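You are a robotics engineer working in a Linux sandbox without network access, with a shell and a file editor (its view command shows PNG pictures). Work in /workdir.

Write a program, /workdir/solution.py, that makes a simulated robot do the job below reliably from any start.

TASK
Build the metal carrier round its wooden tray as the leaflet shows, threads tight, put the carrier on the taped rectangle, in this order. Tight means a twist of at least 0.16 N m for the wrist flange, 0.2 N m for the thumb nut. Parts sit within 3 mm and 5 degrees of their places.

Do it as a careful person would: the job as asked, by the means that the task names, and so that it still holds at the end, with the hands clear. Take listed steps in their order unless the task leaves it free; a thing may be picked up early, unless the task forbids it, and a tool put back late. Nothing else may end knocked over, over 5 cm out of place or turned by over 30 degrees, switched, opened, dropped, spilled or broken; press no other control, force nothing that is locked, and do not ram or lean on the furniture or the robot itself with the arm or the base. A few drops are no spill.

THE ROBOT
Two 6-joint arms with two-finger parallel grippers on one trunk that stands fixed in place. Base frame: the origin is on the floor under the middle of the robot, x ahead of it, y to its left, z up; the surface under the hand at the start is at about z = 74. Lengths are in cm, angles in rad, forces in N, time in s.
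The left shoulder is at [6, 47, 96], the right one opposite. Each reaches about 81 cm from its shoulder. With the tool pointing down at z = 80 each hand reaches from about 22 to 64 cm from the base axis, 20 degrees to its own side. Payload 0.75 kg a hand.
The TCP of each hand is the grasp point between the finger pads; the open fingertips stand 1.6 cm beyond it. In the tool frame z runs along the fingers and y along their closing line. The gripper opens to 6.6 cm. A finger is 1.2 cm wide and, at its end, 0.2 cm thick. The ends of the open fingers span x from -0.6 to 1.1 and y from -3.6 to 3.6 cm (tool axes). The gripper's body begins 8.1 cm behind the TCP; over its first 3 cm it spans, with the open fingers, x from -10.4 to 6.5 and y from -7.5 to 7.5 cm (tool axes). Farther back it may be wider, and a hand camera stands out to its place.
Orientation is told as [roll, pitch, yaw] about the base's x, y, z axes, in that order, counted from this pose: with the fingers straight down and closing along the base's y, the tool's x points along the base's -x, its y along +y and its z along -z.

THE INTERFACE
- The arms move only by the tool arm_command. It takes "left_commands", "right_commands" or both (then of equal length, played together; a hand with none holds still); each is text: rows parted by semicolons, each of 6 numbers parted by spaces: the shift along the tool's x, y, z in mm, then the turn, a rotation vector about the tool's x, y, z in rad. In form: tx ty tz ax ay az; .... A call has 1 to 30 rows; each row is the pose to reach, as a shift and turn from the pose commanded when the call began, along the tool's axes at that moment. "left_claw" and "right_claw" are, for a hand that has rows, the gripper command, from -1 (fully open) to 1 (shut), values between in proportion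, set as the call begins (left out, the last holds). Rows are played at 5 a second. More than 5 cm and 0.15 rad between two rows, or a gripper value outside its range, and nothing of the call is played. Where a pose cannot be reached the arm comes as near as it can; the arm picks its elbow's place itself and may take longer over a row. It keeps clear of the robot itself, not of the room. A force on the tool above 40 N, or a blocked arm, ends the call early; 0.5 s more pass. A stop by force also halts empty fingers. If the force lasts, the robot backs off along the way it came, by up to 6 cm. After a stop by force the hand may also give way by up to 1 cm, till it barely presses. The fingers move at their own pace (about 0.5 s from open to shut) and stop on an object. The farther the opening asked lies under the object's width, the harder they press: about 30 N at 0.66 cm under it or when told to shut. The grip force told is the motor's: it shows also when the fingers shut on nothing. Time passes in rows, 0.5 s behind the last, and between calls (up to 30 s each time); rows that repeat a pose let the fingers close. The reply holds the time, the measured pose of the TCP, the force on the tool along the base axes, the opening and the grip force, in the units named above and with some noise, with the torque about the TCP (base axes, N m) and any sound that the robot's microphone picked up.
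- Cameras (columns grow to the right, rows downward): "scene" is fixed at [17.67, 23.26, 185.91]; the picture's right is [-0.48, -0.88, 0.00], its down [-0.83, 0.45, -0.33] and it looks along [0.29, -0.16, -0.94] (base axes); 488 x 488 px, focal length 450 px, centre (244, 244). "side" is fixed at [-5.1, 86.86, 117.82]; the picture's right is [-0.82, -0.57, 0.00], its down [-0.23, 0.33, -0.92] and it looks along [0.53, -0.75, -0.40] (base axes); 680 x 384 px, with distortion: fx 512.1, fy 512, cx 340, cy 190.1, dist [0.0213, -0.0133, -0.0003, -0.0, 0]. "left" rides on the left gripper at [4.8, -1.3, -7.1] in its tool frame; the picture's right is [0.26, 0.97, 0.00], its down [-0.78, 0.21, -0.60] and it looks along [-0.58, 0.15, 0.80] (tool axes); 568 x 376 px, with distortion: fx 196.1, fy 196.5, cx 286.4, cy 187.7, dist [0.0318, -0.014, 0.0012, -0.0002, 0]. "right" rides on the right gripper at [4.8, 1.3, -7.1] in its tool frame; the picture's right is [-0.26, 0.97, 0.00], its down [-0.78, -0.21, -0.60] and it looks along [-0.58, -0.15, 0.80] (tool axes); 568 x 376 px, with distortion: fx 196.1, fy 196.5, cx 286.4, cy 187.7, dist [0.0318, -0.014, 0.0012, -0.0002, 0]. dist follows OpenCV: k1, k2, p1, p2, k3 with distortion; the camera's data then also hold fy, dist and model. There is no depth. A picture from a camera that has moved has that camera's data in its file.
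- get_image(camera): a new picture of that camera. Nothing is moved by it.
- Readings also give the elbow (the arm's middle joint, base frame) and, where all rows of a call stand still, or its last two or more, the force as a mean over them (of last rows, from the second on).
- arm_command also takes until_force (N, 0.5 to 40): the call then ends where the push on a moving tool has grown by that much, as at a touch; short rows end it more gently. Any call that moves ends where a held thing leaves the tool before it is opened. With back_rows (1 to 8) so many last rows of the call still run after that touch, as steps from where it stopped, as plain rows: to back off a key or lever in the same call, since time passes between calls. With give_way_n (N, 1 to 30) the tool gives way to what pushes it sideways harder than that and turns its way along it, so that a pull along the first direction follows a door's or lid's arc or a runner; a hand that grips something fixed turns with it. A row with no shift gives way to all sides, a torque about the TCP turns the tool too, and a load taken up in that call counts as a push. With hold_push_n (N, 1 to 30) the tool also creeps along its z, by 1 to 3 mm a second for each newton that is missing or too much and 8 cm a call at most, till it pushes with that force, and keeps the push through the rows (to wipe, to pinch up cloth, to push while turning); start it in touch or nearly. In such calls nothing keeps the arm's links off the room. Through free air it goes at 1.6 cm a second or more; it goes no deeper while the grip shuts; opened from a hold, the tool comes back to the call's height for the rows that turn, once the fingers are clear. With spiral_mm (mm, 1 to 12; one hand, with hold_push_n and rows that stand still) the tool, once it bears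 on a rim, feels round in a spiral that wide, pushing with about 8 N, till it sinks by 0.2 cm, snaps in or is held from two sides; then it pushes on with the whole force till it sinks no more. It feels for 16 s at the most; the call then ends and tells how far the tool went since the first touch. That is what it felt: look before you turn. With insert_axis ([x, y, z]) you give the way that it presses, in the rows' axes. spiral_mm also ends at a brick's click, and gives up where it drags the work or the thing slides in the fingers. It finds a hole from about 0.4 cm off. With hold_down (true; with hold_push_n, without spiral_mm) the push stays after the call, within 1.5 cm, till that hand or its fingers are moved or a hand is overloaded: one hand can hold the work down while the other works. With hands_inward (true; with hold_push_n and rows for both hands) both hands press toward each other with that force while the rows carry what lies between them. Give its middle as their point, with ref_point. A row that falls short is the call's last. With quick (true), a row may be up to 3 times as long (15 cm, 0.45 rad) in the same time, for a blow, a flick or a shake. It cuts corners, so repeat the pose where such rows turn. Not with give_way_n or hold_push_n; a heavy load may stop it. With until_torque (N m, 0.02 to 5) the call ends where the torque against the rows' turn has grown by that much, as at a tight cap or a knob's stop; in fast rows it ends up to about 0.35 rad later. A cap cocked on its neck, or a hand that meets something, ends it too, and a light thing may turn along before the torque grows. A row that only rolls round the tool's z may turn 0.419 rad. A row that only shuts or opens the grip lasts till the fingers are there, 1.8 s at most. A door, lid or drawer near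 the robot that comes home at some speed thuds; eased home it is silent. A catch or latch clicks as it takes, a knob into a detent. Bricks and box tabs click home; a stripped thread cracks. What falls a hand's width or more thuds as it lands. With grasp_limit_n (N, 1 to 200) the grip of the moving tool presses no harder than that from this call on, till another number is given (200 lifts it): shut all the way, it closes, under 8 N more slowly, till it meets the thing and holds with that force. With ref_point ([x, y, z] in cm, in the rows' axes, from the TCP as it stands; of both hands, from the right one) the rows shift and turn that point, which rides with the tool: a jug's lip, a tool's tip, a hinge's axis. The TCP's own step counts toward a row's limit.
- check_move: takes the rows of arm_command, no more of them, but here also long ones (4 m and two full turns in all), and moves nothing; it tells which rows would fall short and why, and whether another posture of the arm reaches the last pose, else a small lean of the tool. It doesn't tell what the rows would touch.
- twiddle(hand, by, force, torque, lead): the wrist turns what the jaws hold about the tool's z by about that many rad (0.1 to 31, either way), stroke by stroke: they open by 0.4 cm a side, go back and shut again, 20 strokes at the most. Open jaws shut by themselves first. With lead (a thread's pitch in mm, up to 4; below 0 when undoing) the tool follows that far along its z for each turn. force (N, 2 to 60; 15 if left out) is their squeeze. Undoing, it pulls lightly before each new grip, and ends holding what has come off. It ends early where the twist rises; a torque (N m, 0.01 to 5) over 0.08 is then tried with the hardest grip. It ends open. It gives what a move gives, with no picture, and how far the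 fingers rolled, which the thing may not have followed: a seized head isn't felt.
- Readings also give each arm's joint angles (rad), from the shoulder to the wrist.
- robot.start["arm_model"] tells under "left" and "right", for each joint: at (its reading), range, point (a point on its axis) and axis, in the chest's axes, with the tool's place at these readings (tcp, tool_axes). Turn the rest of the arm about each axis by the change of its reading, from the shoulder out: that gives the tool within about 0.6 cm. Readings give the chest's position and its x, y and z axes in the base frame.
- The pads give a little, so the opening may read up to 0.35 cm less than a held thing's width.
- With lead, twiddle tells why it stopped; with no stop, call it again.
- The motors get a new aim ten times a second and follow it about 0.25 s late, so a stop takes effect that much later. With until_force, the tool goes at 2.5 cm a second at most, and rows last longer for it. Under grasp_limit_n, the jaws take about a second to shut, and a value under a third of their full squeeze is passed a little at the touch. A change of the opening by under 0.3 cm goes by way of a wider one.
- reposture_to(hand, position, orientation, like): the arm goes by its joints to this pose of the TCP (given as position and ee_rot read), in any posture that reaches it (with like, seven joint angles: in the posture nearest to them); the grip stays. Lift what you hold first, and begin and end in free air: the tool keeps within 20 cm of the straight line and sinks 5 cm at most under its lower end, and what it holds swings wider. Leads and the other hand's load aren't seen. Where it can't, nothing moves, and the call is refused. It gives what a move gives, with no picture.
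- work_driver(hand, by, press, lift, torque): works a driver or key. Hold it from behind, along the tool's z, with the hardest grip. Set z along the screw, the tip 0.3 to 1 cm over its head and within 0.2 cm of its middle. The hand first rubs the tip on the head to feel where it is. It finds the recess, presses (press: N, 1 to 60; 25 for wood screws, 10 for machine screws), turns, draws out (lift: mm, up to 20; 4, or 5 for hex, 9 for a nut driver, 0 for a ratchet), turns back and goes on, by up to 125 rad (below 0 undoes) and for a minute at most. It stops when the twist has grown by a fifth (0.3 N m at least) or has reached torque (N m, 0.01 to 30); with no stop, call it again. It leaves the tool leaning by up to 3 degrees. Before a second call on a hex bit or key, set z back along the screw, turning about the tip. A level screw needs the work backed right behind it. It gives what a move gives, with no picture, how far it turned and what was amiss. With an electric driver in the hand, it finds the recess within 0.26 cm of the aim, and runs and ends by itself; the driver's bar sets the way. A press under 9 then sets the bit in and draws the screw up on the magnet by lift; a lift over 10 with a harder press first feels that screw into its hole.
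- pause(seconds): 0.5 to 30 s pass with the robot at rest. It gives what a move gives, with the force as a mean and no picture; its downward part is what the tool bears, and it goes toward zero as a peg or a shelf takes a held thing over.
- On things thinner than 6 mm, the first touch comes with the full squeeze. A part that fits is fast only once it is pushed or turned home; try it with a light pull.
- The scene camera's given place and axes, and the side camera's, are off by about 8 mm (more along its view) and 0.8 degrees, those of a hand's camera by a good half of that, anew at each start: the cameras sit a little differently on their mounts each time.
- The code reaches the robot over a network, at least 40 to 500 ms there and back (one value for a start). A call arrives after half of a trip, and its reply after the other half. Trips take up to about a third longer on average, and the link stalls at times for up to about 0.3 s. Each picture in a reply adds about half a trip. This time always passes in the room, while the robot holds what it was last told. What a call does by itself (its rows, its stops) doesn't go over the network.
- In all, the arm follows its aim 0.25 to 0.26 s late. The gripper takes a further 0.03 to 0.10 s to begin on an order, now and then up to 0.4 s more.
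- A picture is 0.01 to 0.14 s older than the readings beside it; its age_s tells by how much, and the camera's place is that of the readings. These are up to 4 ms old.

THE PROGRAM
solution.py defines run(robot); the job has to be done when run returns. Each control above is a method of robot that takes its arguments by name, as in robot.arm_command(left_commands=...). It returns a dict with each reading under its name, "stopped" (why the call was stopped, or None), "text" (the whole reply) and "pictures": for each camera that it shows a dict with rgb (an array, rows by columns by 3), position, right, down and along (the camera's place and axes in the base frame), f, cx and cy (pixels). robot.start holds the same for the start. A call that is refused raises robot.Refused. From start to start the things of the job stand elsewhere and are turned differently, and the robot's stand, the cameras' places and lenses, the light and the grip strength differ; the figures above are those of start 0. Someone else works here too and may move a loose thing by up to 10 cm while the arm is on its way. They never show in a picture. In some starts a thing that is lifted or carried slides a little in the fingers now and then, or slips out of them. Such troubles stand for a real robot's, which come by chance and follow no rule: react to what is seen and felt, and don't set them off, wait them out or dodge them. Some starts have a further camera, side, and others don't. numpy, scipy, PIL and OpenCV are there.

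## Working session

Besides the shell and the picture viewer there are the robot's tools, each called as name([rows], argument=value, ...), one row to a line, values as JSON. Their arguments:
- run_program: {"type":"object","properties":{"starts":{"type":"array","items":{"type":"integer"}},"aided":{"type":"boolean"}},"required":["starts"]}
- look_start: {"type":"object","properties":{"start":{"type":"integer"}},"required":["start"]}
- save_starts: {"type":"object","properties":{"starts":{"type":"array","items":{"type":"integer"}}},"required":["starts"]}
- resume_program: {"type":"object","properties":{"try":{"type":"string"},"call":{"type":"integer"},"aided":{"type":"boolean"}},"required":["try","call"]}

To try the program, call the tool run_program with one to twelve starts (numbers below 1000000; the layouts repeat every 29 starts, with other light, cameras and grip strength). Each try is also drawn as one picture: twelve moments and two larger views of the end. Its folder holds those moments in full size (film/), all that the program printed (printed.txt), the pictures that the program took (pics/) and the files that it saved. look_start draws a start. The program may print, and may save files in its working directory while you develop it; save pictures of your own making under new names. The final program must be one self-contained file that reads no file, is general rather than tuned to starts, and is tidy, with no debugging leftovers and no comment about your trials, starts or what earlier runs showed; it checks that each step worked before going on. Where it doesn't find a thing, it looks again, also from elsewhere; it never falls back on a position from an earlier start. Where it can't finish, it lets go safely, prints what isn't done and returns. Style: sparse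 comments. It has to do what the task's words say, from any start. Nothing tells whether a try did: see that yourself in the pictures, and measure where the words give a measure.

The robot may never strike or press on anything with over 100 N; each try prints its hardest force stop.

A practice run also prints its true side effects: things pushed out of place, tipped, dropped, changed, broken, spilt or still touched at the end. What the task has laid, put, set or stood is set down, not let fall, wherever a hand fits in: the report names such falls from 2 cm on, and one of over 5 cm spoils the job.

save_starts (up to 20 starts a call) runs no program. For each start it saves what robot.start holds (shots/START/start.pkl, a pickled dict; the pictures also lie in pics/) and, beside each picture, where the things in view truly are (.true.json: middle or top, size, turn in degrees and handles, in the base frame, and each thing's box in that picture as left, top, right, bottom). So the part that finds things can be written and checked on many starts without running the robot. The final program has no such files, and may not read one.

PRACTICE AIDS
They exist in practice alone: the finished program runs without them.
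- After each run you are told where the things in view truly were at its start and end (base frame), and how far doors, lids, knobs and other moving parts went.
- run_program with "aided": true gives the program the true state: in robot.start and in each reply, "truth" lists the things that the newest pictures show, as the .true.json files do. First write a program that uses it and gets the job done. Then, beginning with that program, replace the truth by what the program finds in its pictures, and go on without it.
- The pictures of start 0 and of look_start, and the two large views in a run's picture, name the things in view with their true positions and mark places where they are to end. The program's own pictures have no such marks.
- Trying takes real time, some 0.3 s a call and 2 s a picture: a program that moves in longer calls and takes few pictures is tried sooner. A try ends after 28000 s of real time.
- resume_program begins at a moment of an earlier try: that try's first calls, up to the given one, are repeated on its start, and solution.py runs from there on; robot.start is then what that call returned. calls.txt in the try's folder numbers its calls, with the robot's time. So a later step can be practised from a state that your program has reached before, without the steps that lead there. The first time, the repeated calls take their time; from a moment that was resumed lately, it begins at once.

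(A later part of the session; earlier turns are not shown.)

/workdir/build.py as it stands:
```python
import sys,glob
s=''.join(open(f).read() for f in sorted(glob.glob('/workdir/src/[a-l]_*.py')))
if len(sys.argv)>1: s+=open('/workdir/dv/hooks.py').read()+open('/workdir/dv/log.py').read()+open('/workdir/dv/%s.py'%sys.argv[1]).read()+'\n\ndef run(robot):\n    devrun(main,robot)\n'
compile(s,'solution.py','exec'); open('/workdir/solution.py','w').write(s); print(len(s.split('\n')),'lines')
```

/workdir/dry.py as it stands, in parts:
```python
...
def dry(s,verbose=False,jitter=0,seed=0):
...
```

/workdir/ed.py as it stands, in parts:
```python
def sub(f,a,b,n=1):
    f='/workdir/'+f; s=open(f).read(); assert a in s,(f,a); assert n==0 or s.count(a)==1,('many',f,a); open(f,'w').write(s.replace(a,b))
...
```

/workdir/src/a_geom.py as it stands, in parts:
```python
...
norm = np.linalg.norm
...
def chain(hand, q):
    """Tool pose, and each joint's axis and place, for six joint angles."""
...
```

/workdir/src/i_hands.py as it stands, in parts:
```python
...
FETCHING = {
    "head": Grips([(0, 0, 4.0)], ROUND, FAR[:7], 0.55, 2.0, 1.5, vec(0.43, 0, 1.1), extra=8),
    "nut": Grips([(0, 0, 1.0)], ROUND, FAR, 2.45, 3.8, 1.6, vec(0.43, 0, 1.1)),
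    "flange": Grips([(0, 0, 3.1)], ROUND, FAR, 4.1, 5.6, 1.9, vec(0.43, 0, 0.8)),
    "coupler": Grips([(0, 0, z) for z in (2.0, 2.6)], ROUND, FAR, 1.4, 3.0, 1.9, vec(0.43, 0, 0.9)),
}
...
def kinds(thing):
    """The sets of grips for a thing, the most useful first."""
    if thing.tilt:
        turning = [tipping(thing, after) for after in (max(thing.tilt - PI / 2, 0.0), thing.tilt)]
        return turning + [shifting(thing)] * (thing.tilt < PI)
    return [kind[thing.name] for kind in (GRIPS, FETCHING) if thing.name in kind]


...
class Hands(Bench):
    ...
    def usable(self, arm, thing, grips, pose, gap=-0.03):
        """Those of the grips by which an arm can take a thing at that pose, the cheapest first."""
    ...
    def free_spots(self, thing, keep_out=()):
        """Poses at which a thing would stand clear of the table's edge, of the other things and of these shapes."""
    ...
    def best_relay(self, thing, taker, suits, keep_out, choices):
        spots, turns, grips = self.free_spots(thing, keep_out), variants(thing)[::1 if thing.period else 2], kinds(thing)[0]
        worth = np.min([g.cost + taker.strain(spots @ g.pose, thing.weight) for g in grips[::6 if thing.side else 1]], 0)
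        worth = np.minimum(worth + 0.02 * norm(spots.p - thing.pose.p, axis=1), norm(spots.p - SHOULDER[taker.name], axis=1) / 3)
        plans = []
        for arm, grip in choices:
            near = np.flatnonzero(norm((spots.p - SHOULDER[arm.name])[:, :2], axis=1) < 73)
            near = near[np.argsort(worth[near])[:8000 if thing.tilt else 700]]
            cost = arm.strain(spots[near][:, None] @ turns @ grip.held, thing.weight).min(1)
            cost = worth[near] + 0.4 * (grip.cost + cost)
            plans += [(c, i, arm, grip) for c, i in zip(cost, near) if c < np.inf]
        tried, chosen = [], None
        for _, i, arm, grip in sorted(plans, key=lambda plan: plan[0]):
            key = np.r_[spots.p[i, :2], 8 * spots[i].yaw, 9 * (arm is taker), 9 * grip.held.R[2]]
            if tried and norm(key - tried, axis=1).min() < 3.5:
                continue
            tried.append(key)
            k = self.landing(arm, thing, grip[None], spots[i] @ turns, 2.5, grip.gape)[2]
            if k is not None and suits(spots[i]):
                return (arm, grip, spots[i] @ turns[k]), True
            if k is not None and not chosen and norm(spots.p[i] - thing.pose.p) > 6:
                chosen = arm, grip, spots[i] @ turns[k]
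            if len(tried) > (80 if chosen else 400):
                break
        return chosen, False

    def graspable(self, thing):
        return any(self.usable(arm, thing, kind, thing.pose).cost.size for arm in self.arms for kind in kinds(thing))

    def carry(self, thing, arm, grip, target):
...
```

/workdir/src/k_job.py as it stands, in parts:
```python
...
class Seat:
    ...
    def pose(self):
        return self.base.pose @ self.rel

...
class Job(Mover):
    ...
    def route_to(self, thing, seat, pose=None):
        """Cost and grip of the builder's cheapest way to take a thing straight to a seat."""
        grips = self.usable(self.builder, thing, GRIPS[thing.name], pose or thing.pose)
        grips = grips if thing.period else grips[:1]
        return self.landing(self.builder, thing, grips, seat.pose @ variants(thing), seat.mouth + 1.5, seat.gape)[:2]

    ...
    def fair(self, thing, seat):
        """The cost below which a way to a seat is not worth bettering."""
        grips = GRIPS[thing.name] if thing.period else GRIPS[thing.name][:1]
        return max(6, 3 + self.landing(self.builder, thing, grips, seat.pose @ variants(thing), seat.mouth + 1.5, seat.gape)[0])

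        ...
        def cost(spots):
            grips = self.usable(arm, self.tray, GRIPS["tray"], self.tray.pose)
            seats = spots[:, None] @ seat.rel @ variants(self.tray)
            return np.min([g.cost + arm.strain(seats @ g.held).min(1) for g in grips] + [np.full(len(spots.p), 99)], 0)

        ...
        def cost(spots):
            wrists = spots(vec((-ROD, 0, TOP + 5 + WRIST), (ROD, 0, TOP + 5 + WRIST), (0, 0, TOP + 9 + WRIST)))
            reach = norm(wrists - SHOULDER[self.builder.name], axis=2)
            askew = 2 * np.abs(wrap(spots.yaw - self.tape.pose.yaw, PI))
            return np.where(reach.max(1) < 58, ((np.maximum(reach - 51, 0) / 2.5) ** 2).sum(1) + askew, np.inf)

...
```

```bash
cd /workdir && cat dry.py && cat q12.py && time python dry.py 1083 | tail -40
```

```text
# kinematic dry run of the planners on the true layouts
from dev import *
import lay,ba,traceback
from lay import layout,panel,put,uv
def dry(s,verbose=False,jitter=0,seed=0):
    st=start(s%40); L=layout(s) if s<1000 else __import__('gen').synth(s); log_=[]; rs=np.random.default_rng(s); jitter=s>=1000 and s%2
    class R: start=st; Refused=ValueError
    B=Job(R()); rect=L['rectangle'][0]; x,y=rect.p[:2]
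    e=rs.uniform(0,1.3); B.table=vec((x-15.3+e,y-31),(x+55.5,y-31),(x+55.5,y+97),(x-15.3+e,y+97))
    cnt={}
    for t in B.things:
        if t.name in L:
            T=L[t.name][cnt.get(t.name,0)]; cnt[t.name]=cnt.get(t.name,0)+1
            if t.name=='pad' and T.R[1,0]>0: T=T@Pose(R=Rz(PI))
            t.stand(T)
    B.leaflet.stand(flat(x+36,y+30,0))
    if jitter:
        t=B.loose()[rs.integers(6)]; sp=B.free_spots(t); d=norm(sp.p-t.pose.p,axis=1); sp=sp[(d<10)&(d>4)]
        if len(sp.p): t.stand(sp[rs.integers(len(sp.p))])
    stat=dict(rows=0,maxs=0)
    for a in B.arms:
        a.cov=a.cov*1e-3
        a.learn=lambda:None
        def play(aims,opening=None,a=a,**o):
            stat['rows']+=len(aims.p)+2.5; a.aim=aims[-1]
            if opening is not None: a.width=opening if opening>0 else a.pending; a.squeeze=30*(opening==0)
            return True
        def follow(legs,step=3.2,free=True,a=a,f=a.follow,**o):
            assert all(np.isfinite(l).all() for l in legs); f(legs,step,False); a.q=legs[-1][-1]; stat['maxs']=max(stat['maxs'],stretch(a.name,chain(a.name,np.vstack(legs))[0]).max()); return True
        a.play=play; a.follow=follow
    def come_to(arm,thing,grip,f=B.come_to):
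        arm.pending=grip.width; R=grip.held.R
        log_.append('%s:%s%s%s'%(arm.name[0].upper(),thing.name[:4],'/%d'%round(np.degrees(np.arcsin(R[2,0]))) if abs(R[2,0])>.01 else '','s%d'%round(np.degrees(grip.skew))+('e%.0f'%abs(grip.pose(grip.pad)[1])) if grip.skew and thing.name!='carrier' else '')+'(%.0f)'%grip.cost); f(arm,thing,grip)
    B.come_to=come_to; B.picture=lambda e:None; B.spot=B.measure=lambda *a,**k:True; B.review=lambda:None; B.loaded=lambda:True; B.confirm=lambda *a:True
    B.screw=lambda *a:None; B.tighten=lambda seat:seat is B.stud and B.carrier.stand(B.carrier.pose@Pose(R=Rz(-rs.uniform(0,.55)**2))); B.click=lambda a,s:setattr(a,"snapped",True) or True; B.prepare=lambda:None; B.feel=lambda *a:None
    shots=[]; trails=[]
    def snap(n):
        im=panel(rect,[(t.name,t.pose) for t in B.placed()],'%d %s'%(s,n))
        for T in trails: put(im,*T,col=(0,0,255),fill=False)
        trails.clear(); shots.append(im)
    def sd(arm,target,f=B.set_down): trails.append((B.holding(arm).name,target)); f(arm,target)
    B.set_down=sd
    def drag(path,side=0,within=.6,f=B.drag):
        f(path,side,within)
        if within>.5: B.carrier.stand(B.carrier.pose.nudged(rs.normal(size=6)*(.3,.3,0,0,0,.03)))
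    B.drag=drag
    def rec(tr):
        log_.append('!'+str(tr)+' at(%.0f,%.0f,%.0f)'%(*B.carrier.pose.p[:2],np.degrees(B.carrier.pose.yaw)))
        if sum(l[0]=='!' for l in log_)>3: raise RuntimeError(str(tr))
    B.recover=rec
    t0=time.process_time()
    try:
        for n,f in B.steps():
            f(); log_.append('|')
            if n=='room for building': log_.append('S2(%.0f,%.0f,%.0f)'%(*B.carrier.pose.p[:2],np.degrees(B.carrier.pose.yaw)))
            if n in('room for building','the couplers'): snap(n)
    except Exception as e:
        log_.append('FAIL '+n+' '+repr(e)); snap('fail')
        if not isinstance(e,(Trouble,RuntimeError)) or verbose: traceback.print_exc()
    print(s,'cpu %.0f t %.0f maxs %.1f'%(time.process_time()-t0,stat['rows']*.2,stat['maxs']),' '.join(log_).replace('| |','|'),flush=True)
    return shots,B
if __name__=='__main__':
    from multiprocessing import Pool
    S=[i for a in sys.argv[1:] for i in range(int(a.split('-')[0]),int(a.split('-')[-1])+1)] or range(29)
    def one(s): return dry(s,len(S)==1)[0][-2:]
    with Pool(2) as P: out=P.map(one,S,1)
    mont([i for o in out for i in (o+o)[:2]],4 if len(S)<15 else 6,'v/a.png',1 if len(S)<15 else .8)
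import dry as Dm
from dry import *
f=Hands.relay_plan
def g(B,thing,taker,suits,*a,**k):
    r=f(B,thing,taker,suits,*a,**k)
    if thing.name=='coupler': print(sys._getframe(1).f_code.co_name,sys._getframe(2).f_code.co_name,np.round(thing.pose.p[:2]),np.round(B.carrier.pose.p[:2],1),round(np.degrees(B.carrier.pose.yaw),1),r[1],r[0] and (r[0][0].name,np.round(r[0][2].p[:2],1)))
    return r
Hands.relay_plan=g
sh,B=dry(1083)
t=[t for t in B.couplers if t.mark][0]; seat=B.nipples[1]
print('fair',B.fair(t,seat))
sp=B.free_spots(t); sp=sp[(sp.p[:,1]<12)&(sp.p[:,1]>-12)&(sp.p[:,0]<60)]
for T in sp:
    c=B.route_to(t,seat,T)[0]; u=B.usable(B.left,t,FETCHING['coupler'],T).cost.min(initial=np.inf); r=min(B.usable(B.right,t,k,T).cost.min(initial=np.inf) for k in kinds(t))
    if min(c,u)<np.inf: print(T.p[:2],'%.1f %.1f R %.1f'%(c,u,r))
1083 cpu 27 t 1170 maxs 58.2 | L:tray/30(2) | L:coup/-15(0) R:carr/15(1) | S2(39,11,-116) L:cart(0) L:cart(0) L:cart/-15(0) L:cart(0) L:cart(0) | L:plat/-30(1) L:plat/30(3) | R:head/15(1) L:head/51(15) L:head(0) | R:nut/15(0) L:nut/-40(1) L:nut(0) R:nut(0) L:nut/-40(1) L:nut(0) | L:flan/-30(1) L:flan(0) | L:coup(0) R:coup/35(2) R:coup/15(1) R:coup/15(0) R:coup/15(1) !the coupler cannot be brought to its place at(39,11,-116) R:coup/15(0) R:coup/15(1) R:coup/15(0) R:coup/15(1) !the coupler cannot be brought to its place at(39,11,-116) R:coup/15(0) R:coup/15(1) R:coup/15(0) R:coup/15(1) !the coupler cannot be brought to its place at(39,11,-116) R:coup/15(0) R:coup/15(1) R:coup/15(0) R:coup/15(1) !the coupler cannot be brought to its place at(39,11,-116) FAIL the couplers RuntimeError('the coupler cannot be brought to its place')Traceback (most recent call last):
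  File "/workdir/dry.py", line 54, in dry
    f(); log_.append('|')
    ~^^
  File "/workdir/src/k_job.py", line 591, in <lambda>
    ("the couplers", lambda: self.fill(self.couplers, self.nipples)),
                             ~~~~~~~~~^^^^^^^^^^^^^^^^^^^^^^^^^^^^^
  File "/workdir/src/k_job.py", line 470, in fill
    self.persist(self.install, [t for t in things if not self.built(t)], seat)
    ~~~~~~~~~~~~^^^^^^^^^^^^^^^^^^^^^^^^^^^^^^^^^^^^^^^^^^^^^^^^^^^^^^^^^^^^^^
  File "/workdir/src/k_job.py", line 460, in persist
    self.recover(trouble)
    ~~~~~~~~~~~~^^^^^^^^^
  File "/workdir/dry.py", line 49, in rec
    if sum(l[0]=='!' for l in log_)>3: raise RuntimeError(str(tr))
                                       ^^^^^^^^^^^^^^^^^^^^^^^^^^^
RuntimeError: the coupler cannot be brought to its place

real	0m25.567s
user	0m28.110s
sys	0m0.224s
```

```bash
cd /workdir && cat > q13.py <<'E'
import dry as Dm
from dry import *
sh,B=dry(1083)
t=[t for t in B.couplers if t.mark][0]; seat=B.nipples[1]
print('fair',B.fair(t,seat))
sp=B.free_spots(t)
print(len(sp.p))
rows=[]
for T in sp:
    c=B.route_to(t,seat,T)[0]; u=B.usable(B.left,t,FETCHING['coupler'],T).cost.min(initial=np.inf); r=min(B.usable(B.right,t,k,T).cost.min(initial=np.inf) for k in kinds(t))
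    rows.append((*T.p[:2],c,u,r))
rows=np.array(rows)
xs=np.unique(rows[:,0]); ys=np.unique(rows[:,1])
for x in xs[::-1]:
    s=''
    for y in ys[::-1]:
        m=(rows[:,0]==x)&(rows[:,1]==y)
        if not m.any(): s+=' '; continue
        _,_,c,u,r=rows[m][0]
        s+='H' if c<7 and r==np.inf else '#' if c<7 else 'B' if u<np.inf and r<np.inf else 'l' if u<np.inf else 'r' if r<np.inf else '.'
    print('%3.0f'%x,s)
print(ys[::-1][[0,-1]])
E
python q13.py 2>&1 | tail -40
```

```text
1083 cpu 30 t 1170 maxs 58.2 | L:tray/30(2) | L:coup/-15(0) R:carr/15(1) | S2(39,11,-116) L:cart(0) L:cart(0) L:cart/-15(0) L:cart(0) L:cart(0) | L:plat/-30(1) L:plat/30(3) | R:head/15(1) L:head/51(15) L:head(0) | R:nut/15(0) L:nut/-40(1) L:nut(0) R:nut(0) L:nut/-40(1) L:nut(0) | L:flan/-30(1) L:flan(0) | L:coup(0) R:coup/35(2) R:coup/15(1) R:coup/15(0) R:coup/15(1) !the coupler cannot be brought to its place at(39,11,-116) R:coup/15(0) R:coup/15(1) R:coup/15(0) R:coup/15(1) !the coupler cannot be brought to its place at(39,11,-116) R:coup/15(0) R:coup/15(1) R:coup/15(0) R:coup/15(1) !the coupler cannot be brought to its place at(39,11,-116) R:coup/15(0) R:coup/15(1) R:coup/15(0) R:coup/15(1) !the coupler cannot be brought to its place at(39,11,-116) FAIL the couplers RuntimeError('the coupler cannot be brought to its place')
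fair 6
775
 70 lllllllll                         rrrrrrrrrrrrrrr     
 68 llllllllllll                  rrrrrrrrrrrrrrrrrrrrrr  
 66 lllllllllllllll             rrrrrrrrrrrrrrrrrrrrrrrrrr
 64 HHHllllllllll             rrrrrrrrrrrrrrrrrrrrrrrrrrrr
 62 HHHHHHHHHll             rrrrrrrrrrrrrrrrrrrrrrrrrrrrrr
 60 HHHHHHHHHHH            rrrrrrrrrrrrrrrrrrrrrrrrrrrrrrr
 58 HHHHHHHHHHH          rrrrrrrrrrrrrrrrrrrrrrrrrrrrrrrrr
 56 HHHHHHHHHHH    B    rrrrrrrrrrrrrrrrrrrrrrrrrrrrrrrrrr
 54 HHHHHHHHHHH    BB  rrrrrrrrrrrrrrrrrrrrrrrrrrrrrrrrrrr
 52 HHH            BBBrrrrrrrrrrrrrrrrrrrrrrrrrrrrrrrrrrrr
 50 HH             BBBrrrrrrrrrrrrrrrrrrrrrrrrrrrrrrrrrrrr
 48 HH               Brrrrrrrrrrrrrrrrrrrrrrrrrrrrrrrrrrrr
 46 HH                 rrrrBrrrrrrrrrrrrrrrrrrrrrrrrrrrrrr
 44 HH                  rrBBBrrrrrrrrrrrrrrrrrrrrrrrrrrrrr
 42 HHH                  rBBBBrrrrrrrrrrrrrrrrrrrrrrrrrrrr
 40 HHH                 rrBBBBBrrrrrrrrrrrrrrrrrrrrrrrrrrr
 38 HHH                  BBBBBBBrrrrrrrrrrrrrrrrrrrrrrrrrr
 36 HHH                  BBBBBBBrrrrrrrrrrrrrrrrrrrrrrrrrr
 34 HHH                  BBBBBBBBrrrrrrrrrrrrrrrrrrrrrrrrr
 32 HHH                rBBBBBBBBBrrrrrrrrrrrrrrrrrrrrrrrrr
[ 48.61 -71.39]
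```

```bash
cd /workdir && cat > p_.py <<'E'
from ed import *
sub('src/i_hands.py','''        tried, chosen = [], None
''','''        tried, nearer = [], []
''')
sub('src/i_hands.py','''            if k is not None and not chosen and norm(spots.p[i] - thing.pose.p) > 6:
                chosen = arm, grip, spots[i] @ turns[k]
            if len(tried) > (80 if chosen else 400):
                break
        return chosen, False

    def graspable(self, thing):
        return any(self.usable(arm, thing, kind, thing.pose).cost.size for arm in self.arms for kind in kinds(thing))
''','''            if k is not None and norm(spots.p[i] - thing.pose.p) > 6:
                nearer.append((arm, grip, spots[i] @ turns[k]))
            if len(tried) > (80 if nearer else 400):
                break
        handed = (plan for plan in nearer if self.graspable(thing, [taker], plan[2]))
        return next(itertools.chain(handed, nearer), None), False

    def graspable(self, thing, arms=None, pose=None):
        return any(self.usable(arm, thing, kind, pose or thing.pose).cost.size
                   for arm in arms or self.arms for kind in kinds(thing))
''')
E
python p_.py && python dry.py 1083 | tail -5 && cp dry_all.txt dry_all_old.txt; (time python dry.py > dry_all.txt) 2>&1 | grep real; grep -c FAIL dry_all.txt; grep '!' dry_all.txt | cut -c1-400
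```

```text
1083 cpu 20 t 865 maxs 58.2 | L:tray/30(2) | L:coup/-15(0) R:carr/15(1) | S2(39,11,-116) L:cart(0) L:cart(0) L:cart/-15(0) L:cart(0) L:cart(0) | L:plat/-30(1) L:plat/30(3) | R:head/15(1) L:head/51(15) L:head(0) | R:nut/15(0) L:nut/-40(1) L:nut(0) R:nut(0) L:nut/-40(1) L:nut(0) | L:flan/-30(1) L:flan(0) | L:coup(0) R:coup/35(2) L:coup/-15(1) L:coup(0) | R:carr/30(2) |
real	2m57.218s
0
```

```bash
cd /workdir && cat dv/e11.py && python build.py e11 && wc -l solution.py && rm -rf src_020 && cp -r src src_020 && (nohup python dry.py 1000-1039 > dry_syn.txt 2>&1 &)
```

```text
def rec(B,trouble,f=Job.recover):
    D.cpu+=1
    if D.cpu>14 or D.t>2800: say('* TROUBLE',trouble); raise RuntimeError('stop')
    f(B,trouble)
Job.recover=rec
def main(robot):
    B=Job(robot); D.B=B; rs=np.random.default_rng(int(abs(robot.start['pictures']['scene']['position'][0])*1000)); rs.integers(2)
    left={'cartridge':[1,0,1,0,1,0,0]*(which(robot) is not None)}
    lodge=Job.lodge
    def lodge2(B,thing,seat):
        arm=B.builder
        if left.get(thing.name) and thing.origin is not None and seat.base in(B.tray,B.carrier) and left[thing.name].pop(0):
            target=B.way_in(arm,thing,seat,seat.pose@variants(thing)); goal=(target@thing.rel.inv).shifted((seat.mouth+2.3)*EZ)
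            B.park(B.other(arm)); q=np.vstack(route(arm.name,arm.angles,joints(arm.name,goal),B.room(arm),B.margin(arm)))
            n=max(2,int(len(q)*rs.uniform(-.15,1))); arm.follow([q[:n]],2.4); say('* DROP',thing.name,fmt(thing.pose),n,len(q))
            arm.jaws(arm.grip.gape+.5,4); arm.jaws(0,4); B.picture(B.scene); say('* LIES',[(x['centre'],x.get('yaw'),x.get('tilt')) for x in tr(thing.name)])
            B.check_hold(arm)
        lodge(B,thing,seat)
    Job.lodge=lodge2
    try: play_steps(B); B.withdraw(); say('* END',B.undone)
    finally: snap(B)
3144 lines
3143 solution.py
```

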